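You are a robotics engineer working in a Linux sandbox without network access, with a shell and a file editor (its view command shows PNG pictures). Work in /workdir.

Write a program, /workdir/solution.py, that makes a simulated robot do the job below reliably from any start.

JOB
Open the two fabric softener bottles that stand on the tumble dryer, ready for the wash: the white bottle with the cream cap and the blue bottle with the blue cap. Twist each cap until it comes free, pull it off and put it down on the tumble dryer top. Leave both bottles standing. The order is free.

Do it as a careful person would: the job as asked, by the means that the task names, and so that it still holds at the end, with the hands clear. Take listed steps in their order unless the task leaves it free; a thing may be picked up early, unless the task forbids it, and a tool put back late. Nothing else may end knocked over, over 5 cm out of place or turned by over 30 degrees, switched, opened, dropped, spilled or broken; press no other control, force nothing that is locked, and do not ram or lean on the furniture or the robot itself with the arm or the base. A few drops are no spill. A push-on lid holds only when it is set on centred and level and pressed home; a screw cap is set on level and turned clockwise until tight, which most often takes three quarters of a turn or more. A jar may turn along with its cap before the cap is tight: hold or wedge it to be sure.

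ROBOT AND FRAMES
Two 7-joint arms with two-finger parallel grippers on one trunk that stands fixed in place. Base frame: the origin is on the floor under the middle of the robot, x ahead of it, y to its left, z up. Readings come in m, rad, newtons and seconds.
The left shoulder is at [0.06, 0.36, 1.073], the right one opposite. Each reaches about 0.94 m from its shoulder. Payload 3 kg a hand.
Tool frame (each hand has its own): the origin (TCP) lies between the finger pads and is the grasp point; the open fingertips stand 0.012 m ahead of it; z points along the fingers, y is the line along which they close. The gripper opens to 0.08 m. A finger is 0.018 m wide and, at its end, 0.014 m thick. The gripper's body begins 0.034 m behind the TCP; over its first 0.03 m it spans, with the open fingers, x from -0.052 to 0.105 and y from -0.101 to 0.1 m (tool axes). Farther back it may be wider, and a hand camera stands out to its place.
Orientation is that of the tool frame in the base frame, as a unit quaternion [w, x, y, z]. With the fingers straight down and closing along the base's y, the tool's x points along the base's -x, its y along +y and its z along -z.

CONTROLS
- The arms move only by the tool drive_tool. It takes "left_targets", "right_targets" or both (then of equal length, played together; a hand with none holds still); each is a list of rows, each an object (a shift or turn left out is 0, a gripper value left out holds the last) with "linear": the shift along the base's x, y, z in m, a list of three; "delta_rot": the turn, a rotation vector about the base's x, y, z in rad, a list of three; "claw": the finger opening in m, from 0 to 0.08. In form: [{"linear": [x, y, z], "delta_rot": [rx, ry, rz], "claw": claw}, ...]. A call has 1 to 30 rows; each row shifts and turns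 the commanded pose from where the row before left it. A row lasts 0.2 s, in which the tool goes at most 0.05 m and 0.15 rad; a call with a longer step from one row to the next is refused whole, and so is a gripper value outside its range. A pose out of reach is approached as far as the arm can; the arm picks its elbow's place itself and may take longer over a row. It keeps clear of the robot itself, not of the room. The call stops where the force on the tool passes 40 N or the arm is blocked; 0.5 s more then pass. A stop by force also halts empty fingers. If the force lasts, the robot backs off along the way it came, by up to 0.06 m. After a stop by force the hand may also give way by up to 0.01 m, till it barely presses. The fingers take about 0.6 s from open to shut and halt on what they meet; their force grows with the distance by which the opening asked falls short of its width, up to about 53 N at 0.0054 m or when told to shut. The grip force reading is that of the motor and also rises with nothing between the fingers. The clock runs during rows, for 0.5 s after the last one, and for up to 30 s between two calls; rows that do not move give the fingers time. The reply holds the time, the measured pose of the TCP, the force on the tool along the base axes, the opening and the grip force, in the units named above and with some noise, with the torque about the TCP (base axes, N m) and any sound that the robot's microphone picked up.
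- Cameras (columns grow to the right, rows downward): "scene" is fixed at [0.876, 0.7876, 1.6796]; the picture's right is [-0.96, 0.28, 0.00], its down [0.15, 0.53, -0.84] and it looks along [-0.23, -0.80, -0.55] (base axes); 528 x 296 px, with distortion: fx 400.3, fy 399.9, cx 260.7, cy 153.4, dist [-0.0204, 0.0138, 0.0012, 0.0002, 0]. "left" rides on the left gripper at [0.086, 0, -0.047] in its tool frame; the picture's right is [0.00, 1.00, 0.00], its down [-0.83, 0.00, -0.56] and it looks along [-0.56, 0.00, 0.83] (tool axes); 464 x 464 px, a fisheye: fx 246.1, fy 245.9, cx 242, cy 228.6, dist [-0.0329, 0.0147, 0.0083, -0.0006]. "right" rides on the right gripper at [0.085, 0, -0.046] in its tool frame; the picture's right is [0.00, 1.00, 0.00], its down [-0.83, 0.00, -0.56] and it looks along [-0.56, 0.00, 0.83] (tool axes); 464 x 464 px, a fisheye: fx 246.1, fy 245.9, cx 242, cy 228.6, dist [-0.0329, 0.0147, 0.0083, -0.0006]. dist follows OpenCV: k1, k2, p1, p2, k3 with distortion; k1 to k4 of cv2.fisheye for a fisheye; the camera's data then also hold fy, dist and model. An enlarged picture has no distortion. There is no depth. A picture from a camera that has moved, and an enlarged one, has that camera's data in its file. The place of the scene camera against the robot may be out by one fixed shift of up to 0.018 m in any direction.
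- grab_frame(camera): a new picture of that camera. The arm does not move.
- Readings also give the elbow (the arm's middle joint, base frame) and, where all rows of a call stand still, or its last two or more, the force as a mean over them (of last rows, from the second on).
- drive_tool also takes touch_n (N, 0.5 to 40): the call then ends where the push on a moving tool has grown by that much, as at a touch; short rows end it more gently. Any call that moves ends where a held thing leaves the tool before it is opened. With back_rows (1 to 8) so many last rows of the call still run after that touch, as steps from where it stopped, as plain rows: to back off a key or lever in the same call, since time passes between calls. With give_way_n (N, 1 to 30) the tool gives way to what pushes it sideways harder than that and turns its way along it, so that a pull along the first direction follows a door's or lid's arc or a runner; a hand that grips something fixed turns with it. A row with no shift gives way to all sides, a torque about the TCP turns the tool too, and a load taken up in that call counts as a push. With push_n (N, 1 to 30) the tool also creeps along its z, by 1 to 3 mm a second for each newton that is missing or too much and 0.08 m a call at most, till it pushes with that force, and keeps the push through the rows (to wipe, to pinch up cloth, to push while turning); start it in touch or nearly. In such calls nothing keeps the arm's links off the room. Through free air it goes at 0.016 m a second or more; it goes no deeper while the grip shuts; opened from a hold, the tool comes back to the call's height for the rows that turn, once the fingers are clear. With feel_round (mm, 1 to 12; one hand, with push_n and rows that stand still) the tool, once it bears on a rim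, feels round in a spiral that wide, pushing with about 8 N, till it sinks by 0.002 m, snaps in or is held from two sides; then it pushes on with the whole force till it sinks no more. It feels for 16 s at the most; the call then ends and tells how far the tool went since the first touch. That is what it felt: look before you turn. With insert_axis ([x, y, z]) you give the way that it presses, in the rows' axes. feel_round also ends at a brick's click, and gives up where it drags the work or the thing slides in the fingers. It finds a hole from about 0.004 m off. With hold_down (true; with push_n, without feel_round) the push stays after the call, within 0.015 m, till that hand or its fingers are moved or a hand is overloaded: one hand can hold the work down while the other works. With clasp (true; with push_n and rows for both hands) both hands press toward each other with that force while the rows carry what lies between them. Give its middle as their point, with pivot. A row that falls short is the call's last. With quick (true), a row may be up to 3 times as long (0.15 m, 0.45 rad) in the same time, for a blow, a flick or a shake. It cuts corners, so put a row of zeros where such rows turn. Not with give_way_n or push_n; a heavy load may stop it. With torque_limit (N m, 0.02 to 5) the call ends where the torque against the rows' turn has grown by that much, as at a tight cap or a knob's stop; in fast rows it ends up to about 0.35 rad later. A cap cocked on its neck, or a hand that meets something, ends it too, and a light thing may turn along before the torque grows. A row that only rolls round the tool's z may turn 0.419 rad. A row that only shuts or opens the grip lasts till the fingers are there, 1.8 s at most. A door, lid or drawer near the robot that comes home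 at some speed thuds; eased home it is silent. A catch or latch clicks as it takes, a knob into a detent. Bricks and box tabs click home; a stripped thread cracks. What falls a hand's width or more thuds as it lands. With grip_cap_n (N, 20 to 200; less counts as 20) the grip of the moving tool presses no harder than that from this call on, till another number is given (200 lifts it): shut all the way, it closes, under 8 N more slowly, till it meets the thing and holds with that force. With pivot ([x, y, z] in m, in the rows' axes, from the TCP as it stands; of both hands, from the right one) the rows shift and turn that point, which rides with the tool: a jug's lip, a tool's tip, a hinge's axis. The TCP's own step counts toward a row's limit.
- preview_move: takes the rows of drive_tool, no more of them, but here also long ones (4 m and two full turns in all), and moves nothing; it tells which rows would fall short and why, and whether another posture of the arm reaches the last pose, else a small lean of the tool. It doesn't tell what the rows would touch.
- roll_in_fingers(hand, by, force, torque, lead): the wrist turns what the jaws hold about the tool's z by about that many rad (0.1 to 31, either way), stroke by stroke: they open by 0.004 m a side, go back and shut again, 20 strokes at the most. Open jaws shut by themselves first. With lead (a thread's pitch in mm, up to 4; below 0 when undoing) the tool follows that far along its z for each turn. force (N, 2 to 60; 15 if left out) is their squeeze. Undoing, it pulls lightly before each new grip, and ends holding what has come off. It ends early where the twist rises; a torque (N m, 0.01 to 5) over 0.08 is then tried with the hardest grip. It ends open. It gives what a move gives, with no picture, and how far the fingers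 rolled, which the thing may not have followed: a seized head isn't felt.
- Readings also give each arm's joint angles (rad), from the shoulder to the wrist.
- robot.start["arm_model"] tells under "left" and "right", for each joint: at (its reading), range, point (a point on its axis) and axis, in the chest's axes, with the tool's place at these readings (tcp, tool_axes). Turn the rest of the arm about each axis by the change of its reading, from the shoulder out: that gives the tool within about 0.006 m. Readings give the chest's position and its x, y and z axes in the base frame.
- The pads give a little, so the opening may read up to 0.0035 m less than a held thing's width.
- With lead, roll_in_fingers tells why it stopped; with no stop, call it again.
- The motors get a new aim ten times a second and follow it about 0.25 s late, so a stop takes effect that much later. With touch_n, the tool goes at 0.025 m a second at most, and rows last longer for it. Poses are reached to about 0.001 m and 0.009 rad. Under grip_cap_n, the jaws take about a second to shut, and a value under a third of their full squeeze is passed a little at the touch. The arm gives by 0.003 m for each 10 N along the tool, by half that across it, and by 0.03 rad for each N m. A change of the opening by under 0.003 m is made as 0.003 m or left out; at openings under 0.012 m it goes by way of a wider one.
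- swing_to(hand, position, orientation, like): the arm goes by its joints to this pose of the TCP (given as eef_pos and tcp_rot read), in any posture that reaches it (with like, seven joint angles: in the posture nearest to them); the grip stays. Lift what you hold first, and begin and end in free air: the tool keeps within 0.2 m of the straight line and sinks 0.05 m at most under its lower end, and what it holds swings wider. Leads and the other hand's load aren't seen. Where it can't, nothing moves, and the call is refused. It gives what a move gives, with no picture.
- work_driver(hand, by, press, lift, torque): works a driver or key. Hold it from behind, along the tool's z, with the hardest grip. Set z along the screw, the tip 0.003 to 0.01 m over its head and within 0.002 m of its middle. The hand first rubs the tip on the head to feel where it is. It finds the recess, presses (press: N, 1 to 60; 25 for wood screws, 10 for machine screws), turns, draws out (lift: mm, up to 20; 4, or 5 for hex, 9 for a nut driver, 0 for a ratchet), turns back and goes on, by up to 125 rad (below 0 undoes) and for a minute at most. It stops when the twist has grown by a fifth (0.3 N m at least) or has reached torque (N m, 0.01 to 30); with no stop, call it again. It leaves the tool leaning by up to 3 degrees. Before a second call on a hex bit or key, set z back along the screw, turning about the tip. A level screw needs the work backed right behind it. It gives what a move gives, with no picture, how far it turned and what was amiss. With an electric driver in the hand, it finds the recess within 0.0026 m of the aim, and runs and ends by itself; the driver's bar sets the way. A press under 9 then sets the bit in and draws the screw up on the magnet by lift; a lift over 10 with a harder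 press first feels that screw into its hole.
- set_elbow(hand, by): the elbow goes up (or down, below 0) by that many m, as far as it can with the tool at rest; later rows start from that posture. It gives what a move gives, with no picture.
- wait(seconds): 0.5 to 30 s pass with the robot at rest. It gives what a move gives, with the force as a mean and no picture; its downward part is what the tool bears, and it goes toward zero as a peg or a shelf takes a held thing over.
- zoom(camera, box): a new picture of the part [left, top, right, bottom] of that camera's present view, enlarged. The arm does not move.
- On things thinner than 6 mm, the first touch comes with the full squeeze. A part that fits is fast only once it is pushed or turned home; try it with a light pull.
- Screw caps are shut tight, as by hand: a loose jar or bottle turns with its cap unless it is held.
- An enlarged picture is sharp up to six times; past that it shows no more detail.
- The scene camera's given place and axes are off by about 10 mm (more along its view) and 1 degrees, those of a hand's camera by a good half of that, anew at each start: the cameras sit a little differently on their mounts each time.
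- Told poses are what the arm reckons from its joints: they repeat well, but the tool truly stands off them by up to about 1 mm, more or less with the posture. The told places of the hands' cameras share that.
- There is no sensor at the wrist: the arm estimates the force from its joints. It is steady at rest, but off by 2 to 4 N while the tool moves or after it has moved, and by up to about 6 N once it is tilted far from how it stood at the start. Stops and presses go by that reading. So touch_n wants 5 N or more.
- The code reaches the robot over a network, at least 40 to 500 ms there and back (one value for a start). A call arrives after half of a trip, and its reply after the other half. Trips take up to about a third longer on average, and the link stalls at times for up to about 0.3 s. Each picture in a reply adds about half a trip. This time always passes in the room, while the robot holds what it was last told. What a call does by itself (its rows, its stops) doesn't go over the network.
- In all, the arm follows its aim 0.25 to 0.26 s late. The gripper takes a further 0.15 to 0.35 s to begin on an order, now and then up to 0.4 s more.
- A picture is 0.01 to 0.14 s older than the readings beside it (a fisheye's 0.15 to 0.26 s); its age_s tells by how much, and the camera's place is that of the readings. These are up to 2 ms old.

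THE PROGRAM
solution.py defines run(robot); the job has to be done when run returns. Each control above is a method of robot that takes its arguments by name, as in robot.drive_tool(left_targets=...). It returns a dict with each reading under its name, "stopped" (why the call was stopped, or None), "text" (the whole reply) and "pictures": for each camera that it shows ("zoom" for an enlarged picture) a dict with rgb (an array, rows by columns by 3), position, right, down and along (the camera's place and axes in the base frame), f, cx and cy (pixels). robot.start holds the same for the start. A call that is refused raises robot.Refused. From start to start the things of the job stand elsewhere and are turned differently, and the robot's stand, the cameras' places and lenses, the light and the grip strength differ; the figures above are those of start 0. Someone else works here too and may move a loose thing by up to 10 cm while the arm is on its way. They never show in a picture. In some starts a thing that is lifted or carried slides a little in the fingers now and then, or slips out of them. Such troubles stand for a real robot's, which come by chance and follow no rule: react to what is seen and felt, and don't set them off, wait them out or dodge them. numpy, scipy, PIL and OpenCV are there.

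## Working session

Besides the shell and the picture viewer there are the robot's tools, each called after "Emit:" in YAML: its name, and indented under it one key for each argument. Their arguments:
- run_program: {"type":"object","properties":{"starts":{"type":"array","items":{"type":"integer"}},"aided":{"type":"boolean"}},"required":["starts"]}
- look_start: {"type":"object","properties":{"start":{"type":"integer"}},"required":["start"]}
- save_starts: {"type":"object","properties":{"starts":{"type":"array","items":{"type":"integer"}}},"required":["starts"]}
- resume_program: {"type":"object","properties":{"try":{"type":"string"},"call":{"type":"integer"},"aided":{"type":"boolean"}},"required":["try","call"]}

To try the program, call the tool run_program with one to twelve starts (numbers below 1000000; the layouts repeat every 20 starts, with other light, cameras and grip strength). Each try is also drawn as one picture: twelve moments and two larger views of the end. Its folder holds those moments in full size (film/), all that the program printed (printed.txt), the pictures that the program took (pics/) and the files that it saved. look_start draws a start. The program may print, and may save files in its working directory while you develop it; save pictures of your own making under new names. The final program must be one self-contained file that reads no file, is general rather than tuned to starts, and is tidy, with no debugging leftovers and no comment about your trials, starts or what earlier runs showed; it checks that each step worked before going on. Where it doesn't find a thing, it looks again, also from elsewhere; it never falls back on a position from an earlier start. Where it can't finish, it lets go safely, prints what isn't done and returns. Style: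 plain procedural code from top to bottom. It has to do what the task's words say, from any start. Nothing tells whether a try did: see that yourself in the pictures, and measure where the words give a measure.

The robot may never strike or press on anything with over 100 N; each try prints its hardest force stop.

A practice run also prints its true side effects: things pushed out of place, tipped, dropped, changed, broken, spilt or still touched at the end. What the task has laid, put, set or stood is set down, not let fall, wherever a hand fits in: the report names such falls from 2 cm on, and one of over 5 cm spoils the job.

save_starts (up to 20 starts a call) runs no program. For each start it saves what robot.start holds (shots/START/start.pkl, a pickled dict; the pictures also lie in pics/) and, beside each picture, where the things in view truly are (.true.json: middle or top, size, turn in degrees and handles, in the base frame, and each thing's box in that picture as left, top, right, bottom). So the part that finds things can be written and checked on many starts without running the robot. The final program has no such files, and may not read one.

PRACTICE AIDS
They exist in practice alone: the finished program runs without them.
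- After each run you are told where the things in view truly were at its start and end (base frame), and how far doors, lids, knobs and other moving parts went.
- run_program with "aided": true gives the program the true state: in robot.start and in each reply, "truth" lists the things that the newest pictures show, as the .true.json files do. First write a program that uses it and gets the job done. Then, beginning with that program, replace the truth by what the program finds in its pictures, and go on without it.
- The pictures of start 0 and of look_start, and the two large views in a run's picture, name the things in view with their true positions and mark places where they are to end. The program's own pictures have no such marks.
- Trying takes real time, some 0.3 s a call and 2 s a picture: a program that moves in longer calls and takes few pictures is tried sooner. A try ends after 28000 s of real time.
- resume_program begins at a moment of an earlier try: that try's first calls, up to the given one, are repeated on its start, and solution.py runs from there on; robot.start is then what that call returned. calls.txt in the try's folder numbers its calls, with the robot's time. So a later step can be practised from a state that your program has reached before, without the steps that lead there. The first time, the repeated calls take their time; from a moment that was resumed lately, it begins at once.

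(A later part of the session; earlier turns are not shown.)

View /workdir/t.png

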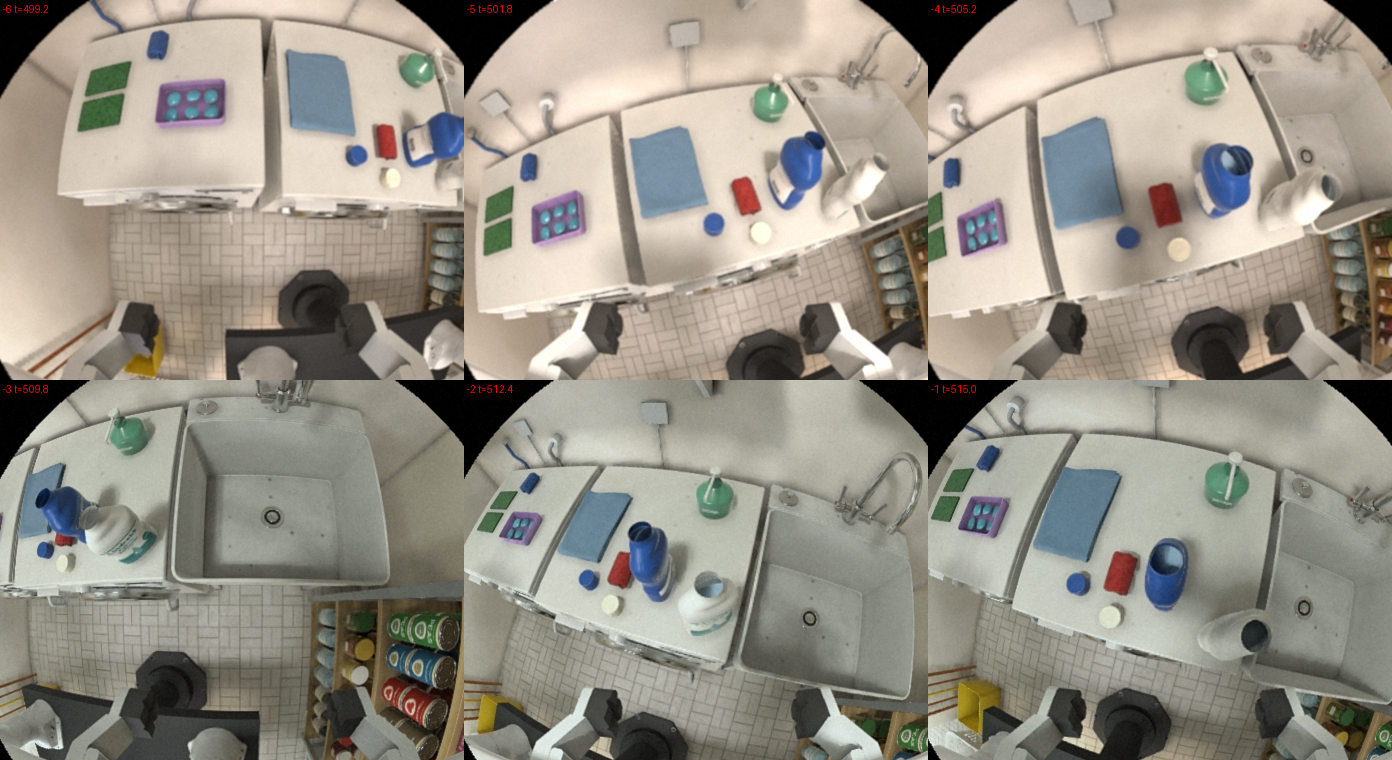

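```bash
cd /workdir; cat mk.sh; wc -l src/*.py; tail -5 mock0.txt; grep -c ok mock0.txt; grep FAIL mock0.txt; cat src/a_geom.py src/b_plan.py
```

```text
#!/bin/bash
cd /workdir; cat src/a_geom.py src/b_plan.py src/c_move.py src/d_see.py src/e_job.py $@ > solution.py; python3 -m py_compile solution.py
  194 src/a_geom.py
  393 src/b_plan.py
  148 src/c_move.py
  328 src/d_see.py
  284 src/e_job.py
   73 src/z_dev.py
 1420 total
41 ok [('b', [0.23, 0.18, 1.95]), ('w', [0.08, 0.15, 1.83])] cw cb Lb cb cw Lw cw Ob1.4 Ow1.4 t35
42 ok [('w', [0.06, 0.44, 2.39]), ('b', [0.3, 0.09, 1.41])] cb Lb cb cw Lw cw Ob0.8 Ow1.2 t31
43 ok [('b', [0.04, 0.05, 2.64]), ('w', [0.23, 0.13, 2.36])] cw Lw cw cb Lb cb Ow1.0 Ob1.0 t27
44 ok [('b', [0.12, 0.21, 3.04]), ('w', [0.09, 0.39, 0.51])] Lb cw Lw cw Ob1.1 Ow1.1 t19
45 ok [('b', [0.23, 0.21, 2.11]), ('w', [0.05, 0.06, 0.38])] cb Lb cb cw Lw cw Ob0.8 Ow1.4 t55
45
36 FAIL [('w', [0.26, 0.25, 1.68]), ('b', [0.14, 0.21, 2.06])] cw cw cw Lw !no way to carry the white bottle cb Lb cb !no way to carry the white bottle !no way to carry the white bottle Ob0.9 t43
"""Open the two fabric softener bottles on the tumble dryer.

A tight cap needs both hands, and the jaws span a bottle only across its narrow side. So each bottle is
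carried by its cap, just clear of the top, to a place where one hand can hold the body while the other
loosens the cap. It is then stood back where it was, and the cap is run off and set down on the dryer.
"""
import cv2
import numpy as np
from scipy import ndimage
from scipy.optimize import least_squares
from scipy.sparse import csr_matrix
from scipy.sparse.csgraph import dijkstra
from scipy.spatial import cKDTree
from scipy.spatial.transform import Rotation

NAMES = ("blue", "white")
HANDS = ("left", "right")
OTHER = {"left": "right", "right": "left"}
INWARD = {"left": -1.0, "right": 1.0}
UP = np.array([0.0, 0.0, 1.0])
DEG = np.pi / 180

# The bottle: height, half width, half thickness and squareness of its sections (m, from its foot).
PROFILE = np.array([
    [0.000, 0.0500, 0.0280, 2.6], [0.006, 0.0560, 0.0325, 2.6], [0.056, 0.0562, 0.0325, 2.6],
    [0.078, 0.0513, 0.0305, 2.6], [0.096, 0.0495, 0.0298, 2.6], [0.114, 0.0520, 0.0310, 2.6],
    [0.138, 0.0558, 0.0330, 2.6], [0.168, 0.0553, 0.0324, 2.6], [0.180, 0.0512, 0.0312, 2.5],
    [0.198, 0.0378, 0.0276, 2.3], [0.216, 0.0265, 0.0243, 2.1], [0.222, 0.0226, 0.0224, 2.0],
    [0.235, 0.0220, 0.0220, 2.0]])
CAP_RADIUS, CAP_FOOT, CAP_TOP = 0.0246, 0.230, 0.266
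THREAD_PITCH = 0.004
GRIP_HEIGHT = 0.250
HOLD_HEIGHT = 0.122
HOLD_OFFSET = 0.028
CARRY_LIFT, CAP_LIFT, PRESS, TEST_LIFTS = 0.010, 0.050, 0.005, (0.013, 0.009, 0.014)
# Ways to a grip: the least and the most that they run along the fingers, and the height they start from.
CAP_APPROACH, HOLD_APPROACH, STRAIGHT_UP = (0.055, 0.140, 0.35), (0.065, 0.065, 0.35), (0.0, 0.0, 0.31)
OPEN = 0.08
LOOSE_TURN, FREE_TURN = 228 * DEG, 260 * DEG
EASY_TORQUE, FELT_WEIGHT = 0.5, 5.5
HOME_SHIFT, HOME_TURN, END_SHIFT, DRIFT = 0.036, 14 * DEG, 0.026, 5 * DEG

# The dryer's top, its controls in front, and the wall shelf over its rear part (m, from its front edge).
TOP_HEIGHT, TOP_DEPTH, TOP_WIDTH, PANEL_DEPTH = 0.85, 0.55, 0.58, 0.04
RIM = 0.01
SPOUT_HEIGHT, SPOUT_REACH = 0.16, 0.095
SHELF_SETBACK, SHELF_HEIGHT = 0.335, 0.465

PITCHES = (22, 28, 34, 40, 47, 55, 65, 77, 90)
STROKES, LOOSENING_STROKES = (80, 58, 38, 24), (115, 77, 57, 33)
HOLD_POSTURES = np.array([[-0.9, 0.8, 1.0, 1.8, 2.5, 0.7, -0.5], [0.0, 0.5, 0.0, 1.8, 2.3, 0.9, 0.3],
                          [0.0, 0.5, 0.0, 1.8, -2.5, 0.9, -0.3]])
REST_POSTURE = np.array([0.0, -0.45, 0.0, 1.9, 0.0, 1.0, -3.0])
REST_POSE = (0.46, 0.44, 1.33, 0, 57)
SURVEY_POSES = ((0.50, 0.22, 1.33, 15, 40), (0.60, 0.08, 1.30, 15, 52))
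SURVEY_SHIFTS = ((0, 0, 0, 0, 0), (0.02, 0.08, 0.03, 8, 3), (0.02, -0.06, -0.02, -8, -3))
SWING_WEIGHTS = np.array([1.0, 1.0, 1.0, 1.0, 0.7, 0.7, 0.45])
ARM_GAP = 0.015
EASY_REACH, FINGERTIP = 0.934, 0.010
CELL = 0.005
CAP_ROWS = 12
FAIR_COST = 1.6

# The middles of the open pads in the tool frame, and how far a camera may sit off its told place (m, rad).
PAD_MIDDLES = np.array([[-0.0012, -0.046, 0.0024], [-0.0012, 0.046, 0.0024]])
MOUNT_PLAY = np.array([0.0035, 0.0035, 0.008, 0.007, 0.007, 0.007])
# From red, green and blue to brightness, yellowness and redness.
COLOUR_AXES = np.array([[1 / 3, 0.5, 1], [1 / 3, 0.5, -1], [1 / 3, -1, 0]])
CLEAR, FAINT, MOVED = 1.05, 0.6, 0.016
CAP_LEVELS, CAP_CONTRAST = (0.02, 0.035, 0.05, 0.065, 0.08), 0.07

# Balls that cover the hand and its camera: x, y, z in the tool frame, and radius.
HAND_BALLS = np.array(
    [[0, s * 0.048, 0.0, 0.013] for s in (-1, 1)] + [[0, s * 0.058, -0.022, 0.014] for s in (-1, 1)]
    + [[0, y, -0.056, 0.025] for y in np.linspace(-0.08, 0.08, 7)]
    + [[0, y, -0.092, 0.033] for y in np.linspace(-0.072, 0.072, 5)]
    + [[0.095, 0, -0.060, 0.027], [0.06, 0, -0.086, 0.018], [-0.036, 0, -0.078, 0.025]]
    + [[0, s * 0.055, -0.128, 0.033] for s in (-1, 1)]
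    + [[0, 0, -0.140, 0.050], [0, 0, -0.185, 0.052], [0, 0, -0.240, 0.052]])
ARM_RADII = np.array([0.056, 0.056, 0.054, 0.054, 0.035, 0.035, 0.045, 0.058, 0.060, 0.062, 0.075])
BALL_RADII = np.r_[HAND_BALLS[:, 3], ARM_RADII]


class Trouble(Exception):
    """A step did not work out."""


# ---------------------------------------------------------------- geometry

def wrap(angle, period=2 * np.pi):
    return (angle + period / 2) % period - period / 2


def spin(angle):
    """Rotation matrices about the vertical."""
    return Rotation.from_rotvec(np.multiply.outer(angle, UP)).as_matrix()


def tool_axes(heading, pitch):
    """Tool orientations that point along a heading, pitched down, jaws level and camera on top."""
    heading, pitch = np.broadcast_arrays(heading, pitch)
    z = np.stack([np.cos(heading) * np.cos(pitch), np.sin(heading) * np.cos(pitch), -np.sin(pitch)], -1)
    y = np.stack([np.sin(heading), -np.cos(heading), np.zeros(heading.shape)], -1)
    return np.stack([np.cross(y, z), y, z], -1)


def bottle_surface(capped=True, step=0.006, around=40):
    """Rings of points on a bottle that stands at the origin with its long axis along x."""
    heights = np.arange(0, PROFILE[-1, 0] + 1e-6, step)
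    a, b, n = (np.interp(heights, PROFILE[:, 0], PROFILE[:, k]) for k in (1, 2, 3))
    if capped:
        cap = np.linspace(CAP_FOOT, CAP_TOP, 7)
        body = heights < CAP_FOOT
        heights = np.r_[heights[body], cap, CAP_TOP]
        a, b = (np.r_[v[body], np.full(7, CAP_RADIUS), CAP_RADIUS / 2] for v in (a, b))
        n = np.r_[n[body], np.full(8, 2.0)]
    t = np.arange(around) * 2 * np.pi / around
    r = (np.abs(np.cos(t)) ** n[:, None] + np.abs(np.sin(t)) ** n[:, None]) ** (-1 / n[:, None])
    return np.stack([a[:, None] * r * np.cos(t), b[:, None] * r * np.sin(t), heights[:, None] + 0 * t], -1)


def cap_surface(middle):
    """Points on a loose cap."""
    return bottle_surface()[-8:].reshape(-1, 3) + middle - (CAP_FOOT + CAP_TOP) / 2 * UP


def placed(points, pose, height):
    """Points of a thing that stands at pose (x, y, yaw) on a top of that height."""
    return points @ spin(pose[2]).T + [pose[0], pose[1], height]


# ---------------------------------------------------------------- arms

def read_arms(start):
    chest, axes = np.array(start["chest position"]), np.array(start["chest axes"]).T
    arms = {}
    for hand in HANDS:
        model = start["arm_model"][hand]
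        axis = np.array(model["axis"]) @ axes.T
        arms[hand] = {
            "at": np.array(model["at"]), "range": np.array(model["range"]),
            "point": np.array(model["point"]) @ axes.T + chest,
            "axis": axis / np.linalg.norm(axis, axis=1, keepdims=True),
            "tcp": axes @ model["tcp"] + chest,
            "tool": Rotation.from_matrix(axes @ np.array(model["tool_axes"]).T).as_matrix(),
            "inward": INWARD[hand]}
    return arms


def forward(arm, q):
    """Tool positions and orientations, joint points and joint axes for rows of joint angles."""
    turn, shift = np.tile(np.eye(3), (len(q), 1, 1)), np.zeros((len(q), 3))
    points, axes = [], []
    for point, axis, angle in zip(arm["point"], arm["axis"], (q - arm["at"]).T):
        points.append(turn @ point + shift)
        axes.append(turn @ axis)
        k = np.cross(np.eye(3), axis)
        turn = turn @ (np.eye(3) + np.sin(angle)[:, None, None] * k + (1 - np.cos(angle))[:, None, None] * (k @ k))
        shift = points[-1] - turn @ point
    return turn @ arm["tcp"] + shift, turn @ arm["tool"], np.stack(points, 1), np.stack(axes, 1)


def inverse(arm, position, axes, q, rounds):
    """Joint angles near q for rows of tool poses, and whether each is reached with room to spare."""
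    low, high = arm["range"][:, 0] + 0.06, arm["range"][:, 1] - 0.06
    low[3] = 0.64
    for k in range(rounds + 1):
        p, r, points, joint_axes = forward(arm, q)
        error = np.c_[position - p, 0.25 * Rotation.from_matrix(axes @ r.transpose(0, 2, 1)).as_rotvec()]
        beyond = np.clip(q, low, high) - q
        reached = (np.linalg.norm(error, axis=1) < 0.001) & (np.abs(beyond).max(1) < 0.03)
        if k == rounds or reached.all():
            return q, reached
        jac = np.concatenate([np.cross(joint_axes, p[:, None] - points), 0.25 * joint_axes], 2)
        damping = 2e-4 + 0.05 * (beyond != 0) + 0.1 * (error ** 2).sum(1, keepdims=True)
        step = np.linalg.solve(jac @ jac.transpose(0, 2, 1) + damping[:, :, None] * np.eye(7),
                               jac @ error[:, :, None] + (damping * beyond)[:, :, None])[:, :, 0]
        q = q + step / np.maximum(1, np.abs(step).max(1, keepdims=True) / 0.4)


def hand_balls(position, axes):
    return position[..., None, :] + HAND_BALLS[:, :3] @ np.swapaxes(axes, -1, -2)


def arm_balls(arm, q):
    """Centres of the balls that cover hand, wrist and forearm."""
    position, axes, points, joint_axes = forward(arm, q)
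    wrist, elbow = points[:, 4], points[:, 3]
    back, side = -arm["inward"] * joint_axes[:, 4], arm["inward"] * joint_axes[:, 5]
    centres = [wrist, (wrist + position - 0.21 * axes[:, :, 2]) / 2, wrist + 0.04 * side, wrist + 0.078 * side,
               wrist + 0.085 * side + 0.07 * back, wrist + 0.08 * side + 0.12 * back,
               wrist + 0.05 * side + 0.17 * back, wrist + 0.22 * back, wrist + 0.28 * back,
               wrist + 0.34 * back, elbow]
    return np.concatenate([hand_balls(position, axes), np.stack(centres, 1)], 1)


# ---------------------------------------------------------------- planning

def things(world, without=None):
    """Search tree of all that stands on the top, but for one bottle."""
    parts = [world["clutter"], [[0.0, 0.0, -1.0]]]
    for bottle in world["bottles"]:
        if bottle is not without:
            parts.append(placed(bottle_surface().reshape(-1, 3), bottle["pose"], world["height"]))
        if bottle["cap_at"] is not None:
            parts.append(cap_surface(bottle["cap_at"]))
    return cKDTree(np.vstack(parts))


def room_for(world, tree, centres, radii, other_arm=None):
    """The least gap that each set of balls leaves to the things, the furniture and the other arm."""
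    x, z = centres[..., 0] - world["front"], centres[..., 2] - world["height"]
    gap = np.minimum(tree.query(centres, distance_upper_bound=0.12)[0], 0.12)
    gap = np.minimum(gap, np.hypot(np.maximum(-PANEL_DEPTH - x, 0), np.maximum(z, 0)))
    gap = np.minimum(gap, np.hypot(np.maximum(SHELF_SETBACK - x, 0), np.maximum(SHELF_HEIGHT - z, 0)))
    if other_arm is not None:
        apart = np.linalg.norm(centres[..., None, :] - other_arm, axis=-1) - BALL_RADII
        gap = np.minimum(gap, apart.min(-1) - ARM_GAP)
    return (gap - radii).min(-1)


def edge_room(world, places):
    """How far places lie inside the rim of the top."""
    x, y = places[..., 0] - world["front"], places[..., 1] - world["right"]
    return np.minimum.reduce([x, y, TOP_DEPTH - x, TOP_WIDTH - y])


def follow(world, tree, hand, positions, axes, seeds, margin, other_arm=None, balls=slice(None)):
    """Track candidate tool paths; gives the indices of those that work, their gaps and joint angles."""
    arm = world["arms"][hand]
    to_flange = positions - 0.21 * axes[..., 2] - arm["point"][0]
    along = (to_flange * axes[..., 2]).sum(-1)
    across = np.sqrt(np.maximum((to_flange ** 2).sum(-1) - along ** 2, 0))
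    keep = np.flatnonzero((np.hypot(along, across - 0.088) < 0.718).all(1))
    gaps = room_for(world, tree, hand_balls(positions[keep], axes[keep])[..., balls, :], HAND_BALLS[balls, 3])
    keep = keep[gaps.min(1) > margin]
    q, gap, track = seeds[keep], np.full(len(keep), 1.0), np.zeros((len(positions), positions.shape[1], 7))
    for k in range(positions.shape[1]):
        if not len(keep):
            break
        q, reached = inverse(arm, positions[keep, k], axes[keep, k], q, 14 if k else 30)
        gap = np.minimum(gap, room_for(world, tree, arm_balls(arm, q)[:, balls], BALL_RADII[balls], other_arm))
        good = reached & (gap > margin)
        if k:
            good &= np.abs(q - track[keep, k - 1]).max(1) < 1.1
        keep, q, gap = keep[good], q[good], gap[good]
        track[keep, k] = q
    return keep, gap, track[keep]


def bearing(world, hand, place):
    offset = np.asarray(place)[..., :2] - world["arms"][hand]["point"][0, :2]
    return np.arctan2(offset[..., 1], offset[..., 0])


def grip_points(world, hand, poses):
    """Where the hand takes the caps of bottles at these poses: at full stretch it uses its fingertips."""
    offset = poses[..., :2] - world["arms"][hand]["point"][0, :2]
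    reach = np.linalg.norm(offset, axis=-1, keepdims=True)
    places = poses[..., :2] - offset / reach * np.clip(reach - EASY_REACH, 0, FINGERTIP)
    return np.insert(places, 2, world["height"] + GRIP_HEIGHT, axis=-1)


def way_in(world, position, axes, back, farthest, height):
    """The two poses before a grip: overhead, and backed off along the fingers."""
    along, level = axes[..., 2], world["height"] + height
    rise = (level - position[..., 2:]) / np.maximum(-along[..., 2:], 0.01)
    over = position - np.clip(rise, back, farthest) * along
    over[..., 2] = np.maximum(over[..., 2], level)
    return over, position - back * along


def risk(world, hand, track, gap):
    """A cost for narrow gaps and for postures near a joint's end or near full stretch."""
    limits = world["arms"][hand]["range"]
    spare = np.minimum(track - limits[:, 0], limits[:, 1] - track).min((1, 2))
    stretch = np.maximum(0.95 - track[:, :, 3].min(1), 0)
    return 25 * np.maximum(0.03 - gap, 0) + 1.5 * np.maximum(0.3 - spare, 0) + stretch


def in_steps(route, shift, turn):
    """The poses of a route, no farther apart than that."""
    stops = [route[0]]
    for a, b in zip(route, route[1:]):
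        stops += list(np.linspace(a, b, int(max(np.hypot(*(b - a)[:2]) / shift, abs(b[2] - a[2]) / turn)) + 2)[1:])
    return np.array(stops)


def overhead_seeds(hand, aim, pitch, slew):
    """Rough postures for grips from above."""
    seeds = np.tile([INWARD[hand] * aim, 0.6, 0.0, 1.3, 0.0, 0.0, 0.0], (len(pitch), 1))
< truncated lines 309-350 >
...points) > 0, :2] - [world["front"], world["right"]]) / CELL).astype(int)
    taken[tuple(np.minimum(cells, np.array(taken.shape) - 1).T)] = True
    taken[-1] = True
    taken = ndimage.binary_fill_holes(taken | ndimage.binary_closing(taken, np.ones((3, 3))))
    return CELL * (ndimage.distance_transform_edt(~taken) - ndimage.distance_transform_edt(taken))


def bottle_room(world, floor, poses):
    """The gap round a bottle at each of these poses, or how safely it stands off the rim."""
    outline = np.vstack([bottle_surface(around=24)[2], np.zeros(3)])
    points = (outline @ np.swapaxes(spin(poses[:, 2]), 1, 2))[..., :2] + poses[:, None, :2]
    cells = np.moveaxis(points - [world["front"], world["right"]], -1, 0) / CELL
    gap = ndimage.map_coordinates(floor, cells, order=1, mode="nearest").min(1)
    return np.minimum(gap, edge_room(world, poses) - 0.025)


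def explore(world, bottle, start):
    """The cheapest ways for a bottle from start to a lattice of poses all over the front of the top."""
    floor = floor_plan(world, bottle)
    lows = [world["front"] - start[0], world["right"] - start[1], -140 * DEG]
    spans, steps = [0.42, TOP_WIDTH, 281 * DEG], [0.02, 0.02, 10 * DEG]
    marks = [s * np.arange(min(np.ceil(a / s), 0), max((a + b) / s, 1)) for a, b, s in zip(lows, spans, steps)]
    lattice = start + np.stack(np.meshgrid(*marks, indexing="ij"), -1)
    poses, index = lattice.reshape(-1, 3), np.arange(lattice.size // 3).reshape(lattice.shape[:3])
    gaps = bottle_room(world, floor, poses)
    toll = 1 + (np.maximum(0.025 - gaps, 0) / 0.008) ** 3
    links = [(index[1:], index[:-1], 0.02), (index[:, 1:], index[:, :-1], 0.02),
             (index[1:, 1:], index[:-1, :-1], 0.028), (index[1:, :-1], index[:-1, 1:], 0.028),
             (index[..., 1:], index[..., :-1], 0.008 + 0.02 * (lattice[..., 1:, 0] - world["front"]))]
    here, there, cost = (np.concatenate([v.ravel() for v in column]) for column in
                         zip(*[(a, b, length * (toll[a] + toll[b]) / 2) for a, b, length in links]))
    origin = np.argmin(np.abs(poses - start).sum(1))
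    costs, before = dijkstra(csr_matrix((cost, (here, there)), shape=(len(poses),) * 2), directed=False,
                             indices=origin, return_predecessors=True)
    return {"floor": floor, "poses": poses, "gaps": gaps, "costs": costs, "before": before, "origin": origin}


def route_to(world, ways, goal):
    """A route of few straight legs to the goal; None if it would get more cramped than at its ends."""
    miss = np.linalg.norm((ways["poses"] - goal) * [1, 1, 0.08], axis=1)
    node, nodes = np.argmin(np.where(miss < 0.02, ways["costs"] + 30 * miss, np.inf)), [goal]
    while node >= 0:
        nodes.append(ways["poses"][node])
        node = ways["before"][node]
    nodes = np.array(nodes[::-1])
    gaps = np.minimum(bottle_room(world, ways["floor"], nodes), 0.022)
    route, k = [nodes[0]], 0
    while k < len(nodes) - 1:
        for j in range(len(nodes) - 1, k, -1):
            gap = bottle_room(world, ways["floor"], in_steps(nodes[[k, j]], 0.01, 10 * DEG)).min()
            if gap > gaps[k:j + 1].min() - 0.002:
                break
        if gap < min(0.006, gaps[0] - 0.003, gaps[-1] - 0.003):
            return None
        route.append(nodes[j])
        k = j
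    return np.array(route)


def plan_carry(world, bottle, route, margin, splits=2):
    """Legs (route, grip) that take a bottle along a route, with new grips on the way if one will not do."""
    grips = cap_grips(world, bottle, route, margin)
    if grips:
        return [(route, grips[0])]
    if not splits or not all(cap_grips(world, bottle, route[[k]], margin) for k in (0, -1)):
        return None
    stops = in_steps(route, 0.03, 10 * DEG)
    effort = np.r_[0, np.cumsum(np.linalg.norm(np.diff(stops, axis=0), axis=1))]
    half = np.argmin(np.abs(effort - effort[-1] / 2))
    first = plan_carry(world, bottle, stops[:half + 1], margin, splits - 1)
    second = first and plan_carry(world, bottle, stops[half:], margin, splits - 1)
    return second and first + second


def hold_paths(world, poses):
    """Tool paths to the waist of bottles at these poses, along their yaw."""
    axes = tool_axes(poses[:, 2], 0.0)
    grip = poses * [1, 1, 0] + (world["height"] + HOLD_HEIGHT) * UP - HOLD_OFFSET * axes[:, :, 2]
    over, near = way_in(world, grip, axes, *HOLD_APPROACH)
    positions = np.stack([over, (2 * over + near) / 3, (over + 2 * near) / 3, near, grip], 1)
    return positions, np.repeat(axes[:, None], 5, 1)


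def body_holds(world, bottle, poses, margin):
    """Holds on the body: the best one of each hand for each pose that has one."""
    tree, holds = things(world, bottle), {}
    for hand in HANDS:
        aim = bearing(world, hand, poses)
        slew = wrap(poses[:, 2] - aim - INWARD[hand] * 15 * DEG, np.pi)
        usable = np.flatnonzero(np.abs(slew) < 50 * DEG)
        heading = (aim + INWARD[hand] * 15 * DEG + slew)[usable]
        positions, axes = hold_paths(world, np.c_[poses[usable, :2], heading])
        for posture in HOLD_POSTURES:
            seeds = np.tile(posture, (len(usable), 1))
            seeds[:, 0] += INWARD[hand] * aim[usable]
            keep, gap, track = follow(world, tree, hand, positions, axes, seeds, margin)
            for i, t, c in zip(keep, track, risk(world, hand, track, gap)):
                if (hand, i) not in holds or c < holds[hand, i]["cost"]:
                    holds[hand, i] = {"hand": hand, "pose": poses[usable[i]], "heading": heading[i],
                                      "track": t, "cost": c}
    return list(holds.values())


def twist_grips(world, bottle, pose, holder, q, margin):
    """Grips on the cap for the free hand, while the holder stands in posture q."""
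    balls = arm_balls(world["arms"][holder], q[None])[0]
    return stroke_grips(world, bottle, pose, margin, LOOSENING_STROKES, [OTHER[holder]], balls)


def plan_station(world, bottle, margin):
    """Where to loosen the cap: a bottle pose with a hold on the body and a stroke for the other hand."""
    ways = explore(world, bottle, bottle["pose"])
    x, away = ways["poses"][:, 0] - world["front"], np.hypot(*(ways["poses"] - bottle["pose"])[:, :2].T)
    costs = 1.5 * ways["costs"] + 0.25 + 15 * np.maximum(0.025 - ways["gaps"], 0)
    costs[ways["origin"]] = 0
    sparse = (np.rint((ways["poses"] - bottle["pose"])[:, :2] / 0.02).sum(1) % 2 == 0) | (away < 0.03)
    nodes = np.flatnonzero((costs == 0) | (sparse & (ways["gaps"] > margin) & (x < 0.3) & (costs < 1.2)))
    lookup, options = cKDTree(ways["poses"][nodes]), []
    for hold in body_holds(world, bottle, ways["poses"][nodes], margin):
        cost = hold["cost"] + costs[nodes[lookup.query(hold["pose"])[1]]]
        twister = OTHER[hold["hand"]]
        stretch = np.hypot(*(hold["pose"][:2] - world["arms"][twister]["point"][0, :2]))
        crowding = INWARD[twister] * (bearing(world, twister, hold["pose"]) - hold["heading"])
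        options.append((cost + 4.0 * max(stretch - 0.72, 0) + 0.5 * max(0.35 - crowding, 0), cost, hold))
    best = None
    for guess, cost, hold in sorted(options, key=lambda option: option[0])[:40]:
        if best and guess + 0.2 > best["cost"]:
            break
        twists = twist_grips(world, bottle, hold["pose"], hold["hand"], hold["track"][-1], margin)
        if not twists or (best and cost + twists[0]["cost"] > best["cost"]):
            continue
        route = route_to(world, ways, hold["pose"])
        if route is not None and (np.allclose(route[0], route[-1]) or plan_carry(world, bottle, route, margin)):
            best = {"hold": hold, "twist": twists[0], "cost": cost + twists[0]["cost"]}
    return best


def plan_parking(world, bottle, other, margin):
    """A place for the other bottle that leaves this one a good station, and that station."""
    ways, was, best = explore(world, other, other["pose"]), other["pose"], None
    poses = ways["poses"]
    nodes = np.flatnonzero((ways["gaps"] > 0.02) & (np.abs(poses[:, 2] - was[2]) < 35 * DEG) & (ways["costs"] < 0.7)
                           & (poses[:, 0] < max(world["front"] + 0.28, was[0])))
    lane = np.linspace(bottle["pose"][:2], [world["front"], 0.0], 20)
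    merit = np.minimum(cKDTree(lane).query(poses[nodes, :2])[0], 0.22) - 0.12 * ways["costs"][nodes]
    for _ in range(5):
        if not len(nodes) or (best and best["cost"] < FAIR_COST):
            break
        pose = poses[nodes[np.argmax(merit)]]
        apart = np.hypot(*(poses[nodes, :2] - pose[:2]).T) > 0.09
        nodes, merit = nodes[apart], merit[apart]
        route = route_to(world, ways, pose)
        if route is None or not plan_carry(world, other, route, margin):
            continue
        other["pose"] = pose
        station = plan_station(world, bottle, margin)
        other["pose"] = was
        if station and (best is None or station["cost"] < best["cost"]):
            best = dict(station, parking=pose)
    return best


def cap_paths(world, hand, pitch, q, places):
    """Ways for a cap from posture q to these places, and their costs: level, then sloping, down, and up again."""
    start, start_axes = (v[0] for v in forward(world["arms"][hand], q[None])[:2])
    index, slew, tilt, level = (v.ravel() for v in np.meshgrid(
        np.arange(len(places)), np.array([-90, -60, -40, -20, 0, 15]) * DEG, np.array([0, 10, 20]) * DEG,
        [0.06, 0.11, 0.18, 1.0]))
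    usable = (pitch + tilt < 65 * DEG) | (tilt == 0)
    place, slew, tilt, level = (v[usable] for v in (places[index], slew, tilt, level))
    first, wound = np.arctan2(start_axes[0, 1], -start_axes[1, 1]), INWARD[hand] * (-np.pi - q[6] - slew)
    swing = wrap(bearing(world, hand, place) + INWARD[hand] * slew - first + wound) - wound
    level = np.minimum(level / np.linalg.norm(place - start[:2], axis=1), 1)[:, None]
    share = np.hstack([level * np.linspace(0, 1, 4), level + (1 - level) * np.linspace(0, 1, 8), 0 * level + [1] * 5])
    high, low = start[2] + CAP_LIFT - world["height"], GRIP_HEIGHT - CAP_FOOT
    heights = np.r_[[high] * 4, np.linspace(high, low + 0.02, 8), np.linspace(low + 0.004, STRAIGHT_UP[2], 5)]
    positions = np.dstack([start[:2] + share[..., None] * (place - start[:2])[:, None],
                           0 * share + heights + world["height"]])
    rim = edge_room(world, positions[:, 1:CAP_ROWS])
    steps = np.linalg.norm(np.diff(positions[:, :CAP_ROWS], axis=1), axis=2)
    cost = (5.0 * (steps * np.exp(-rim / (0.4 * heights[1:CAP_ROWS]))).sum(1) + 4.0 * np.maximum(0.09 - rim[:, -1], 0)
            + 0.3 * steps.sum(1) + 2.0 * tilt + 0.05 * np.abs(swing))
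    return positions, first + share * swing[:, None], pitch + share * tilt[:, None], cost


def plan_cap_place(world, bottle, hand, pitch, q, margin):
    """How a hand in posture q can set down a bottle's cap: by a way that is short, low and far from the rim."""
    others = [other for other in world["bottles"] if other["name"] != bottle["name"]]
    tree, best = things(dict(world, bottles=others + [dict(bottle, cap_at=None)])), None
    places = top_grid(world, 0.015, 0.025, -0.05)[:12].reshape(-1, 3)
    places = places[tree.query(places)[0] > CAP_RADIUS + 0.025, :2]
    positions, headings, pitches, costs = cap_paths(world, hand, pitch, q, places)
    for some in np.array_split(np.argsort(costs), len(costs) // 1500 + 1):
        if best and costs[some[0]] > best["cost"] - 0.1:
            break
        way = positions[some, :CAP_ROWS]
        feet = np.hstack([way[:, 1:], (way[:, 1:] + way[:, :-1]) / 2])[:, :, None] + cap_surface(-0.002 * UP)[:40:5]
        some = some[tree.query(feet, distance_upper_bound=0.02)[0].min((1, 2)) > 0.012]
        axes = tool_axes(headings[some], pitches[some])
        keep, gap, track = follow(world, tree, hand, positions[some], axes, np.tile(q, (len(some), 1)), margin,
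                                  balls=slice(2, None))
        for k, cost in zip(keep, costs[some[keep]] + risk(world, hand, track, gap)):
            if best is None or cost < best["cost"]:
                best = {"positions": positions[some[k], :CAP_ROWS], "axes": axes[k, :CAP_ROWS], "cost": cost}
    return best


def plan_finish(world, bottle, pose, margin):
    """A grip that can run the cap off at that pose and then set it down."""
    tried, best = set(), None
    for grip in stroke_grips(world, bottle, pose, margin, STROKES):
        if (grip["hand"], grip["pitch"]) in tried or len(tried) > 3 or (best and grip["cost"] + 0.3 > best["cost"]):
            continue
        tried.add((grip["hand"], grip["pitch"]))
        way = plan_cap_place(world, dict(bottle, pose=pose), grip["hand"], grip["pitch"], grip["track"][-3], margin)
        if way and (best is None or grip["cost"] + way["cost"] < best["cost"]):
            best = dict(grip, cost=grip["cost"] + way["cost"], pose=pose, way=way)
    return best


def plan_end_pose(world, bottle, margin):
    """Where the bottle is to end: at home, or a little nearer to a hand if that gives room for the strokes."""
    floor, best = floor_plan(world, bottle), None
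    headings = [bearing(world, hand, bottle["home"]) + np.pi for hand in HANDS] + [2.0, -2.0]
    poses = bottle["home"] + np.array([[0, 0, 0]] + [[np.cos(h), np.sin(h), 0] for h in headings]) * END_SHIFT
    poses[:, 2] -= DRIFT
    gaps = bottle_room(world, floor, poses)
    for k, pose in enumerate(poses):
        finish = (k == 0 or gaps[k] > min(margin, gaps[0])) and plan_finish(world, bottle, pose, margin)
        if finish and (best is None or finish["cost"] + 0.15 < best["cost"]):
            best = finish
        if best and best["cost"] < 1.2:
            break
    return best


def plan_fetch(world, bottle, margin):
    """A grip from above on a loose cap that lies on something else than the bare top."""
    tree, middle, grips = things(world), bottle["cap_at"] + 0.003 * UP, []
    pitch, slew = (v.ravel() * DEG for v in np.meshgrid(PITCHES, np.arange(-120, 31, 15)))
    path = np.linspace(np.r_[middle[:2], world["height"] + STRAIGHT_UP[2]], middle, 7)
    for hand in HANDS:
        aim = bearing(world, hand, middle)
        heading = aim + INWARD[hand] * slew
        axes = tool_axes(heading[:, None] + np.zeros(len(path)), pitch[:, None])
        keep, gap, track = follow(world, tree, hand, path + 0 * axes[..., 0], axes,
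                                  overhead_seeds(hand, aim, pitch, slew), margin, balls=slice(2, None))
        cost = risk(world, hand, track, gap) + 0.3 * np.abs(75 * DEG - pitch[keep]) + 0.1 * np.abs(slew[keep])
        grips += [{"hand": hand, "heading": heading[i], "pitch": pitch[i], "track": t, "cost": c}
                  for i, t, c in zip(keep, track, cost)]
    for grip in sorted(grips, key=lambda grip: grip["cost"])[:6]:
        way = plan_cap_place(world, bottle, grip["hand"], grip["pitch"], grip["track"][-1], margin)
        if way:
            return dict(grip, way=way)
    return None
```

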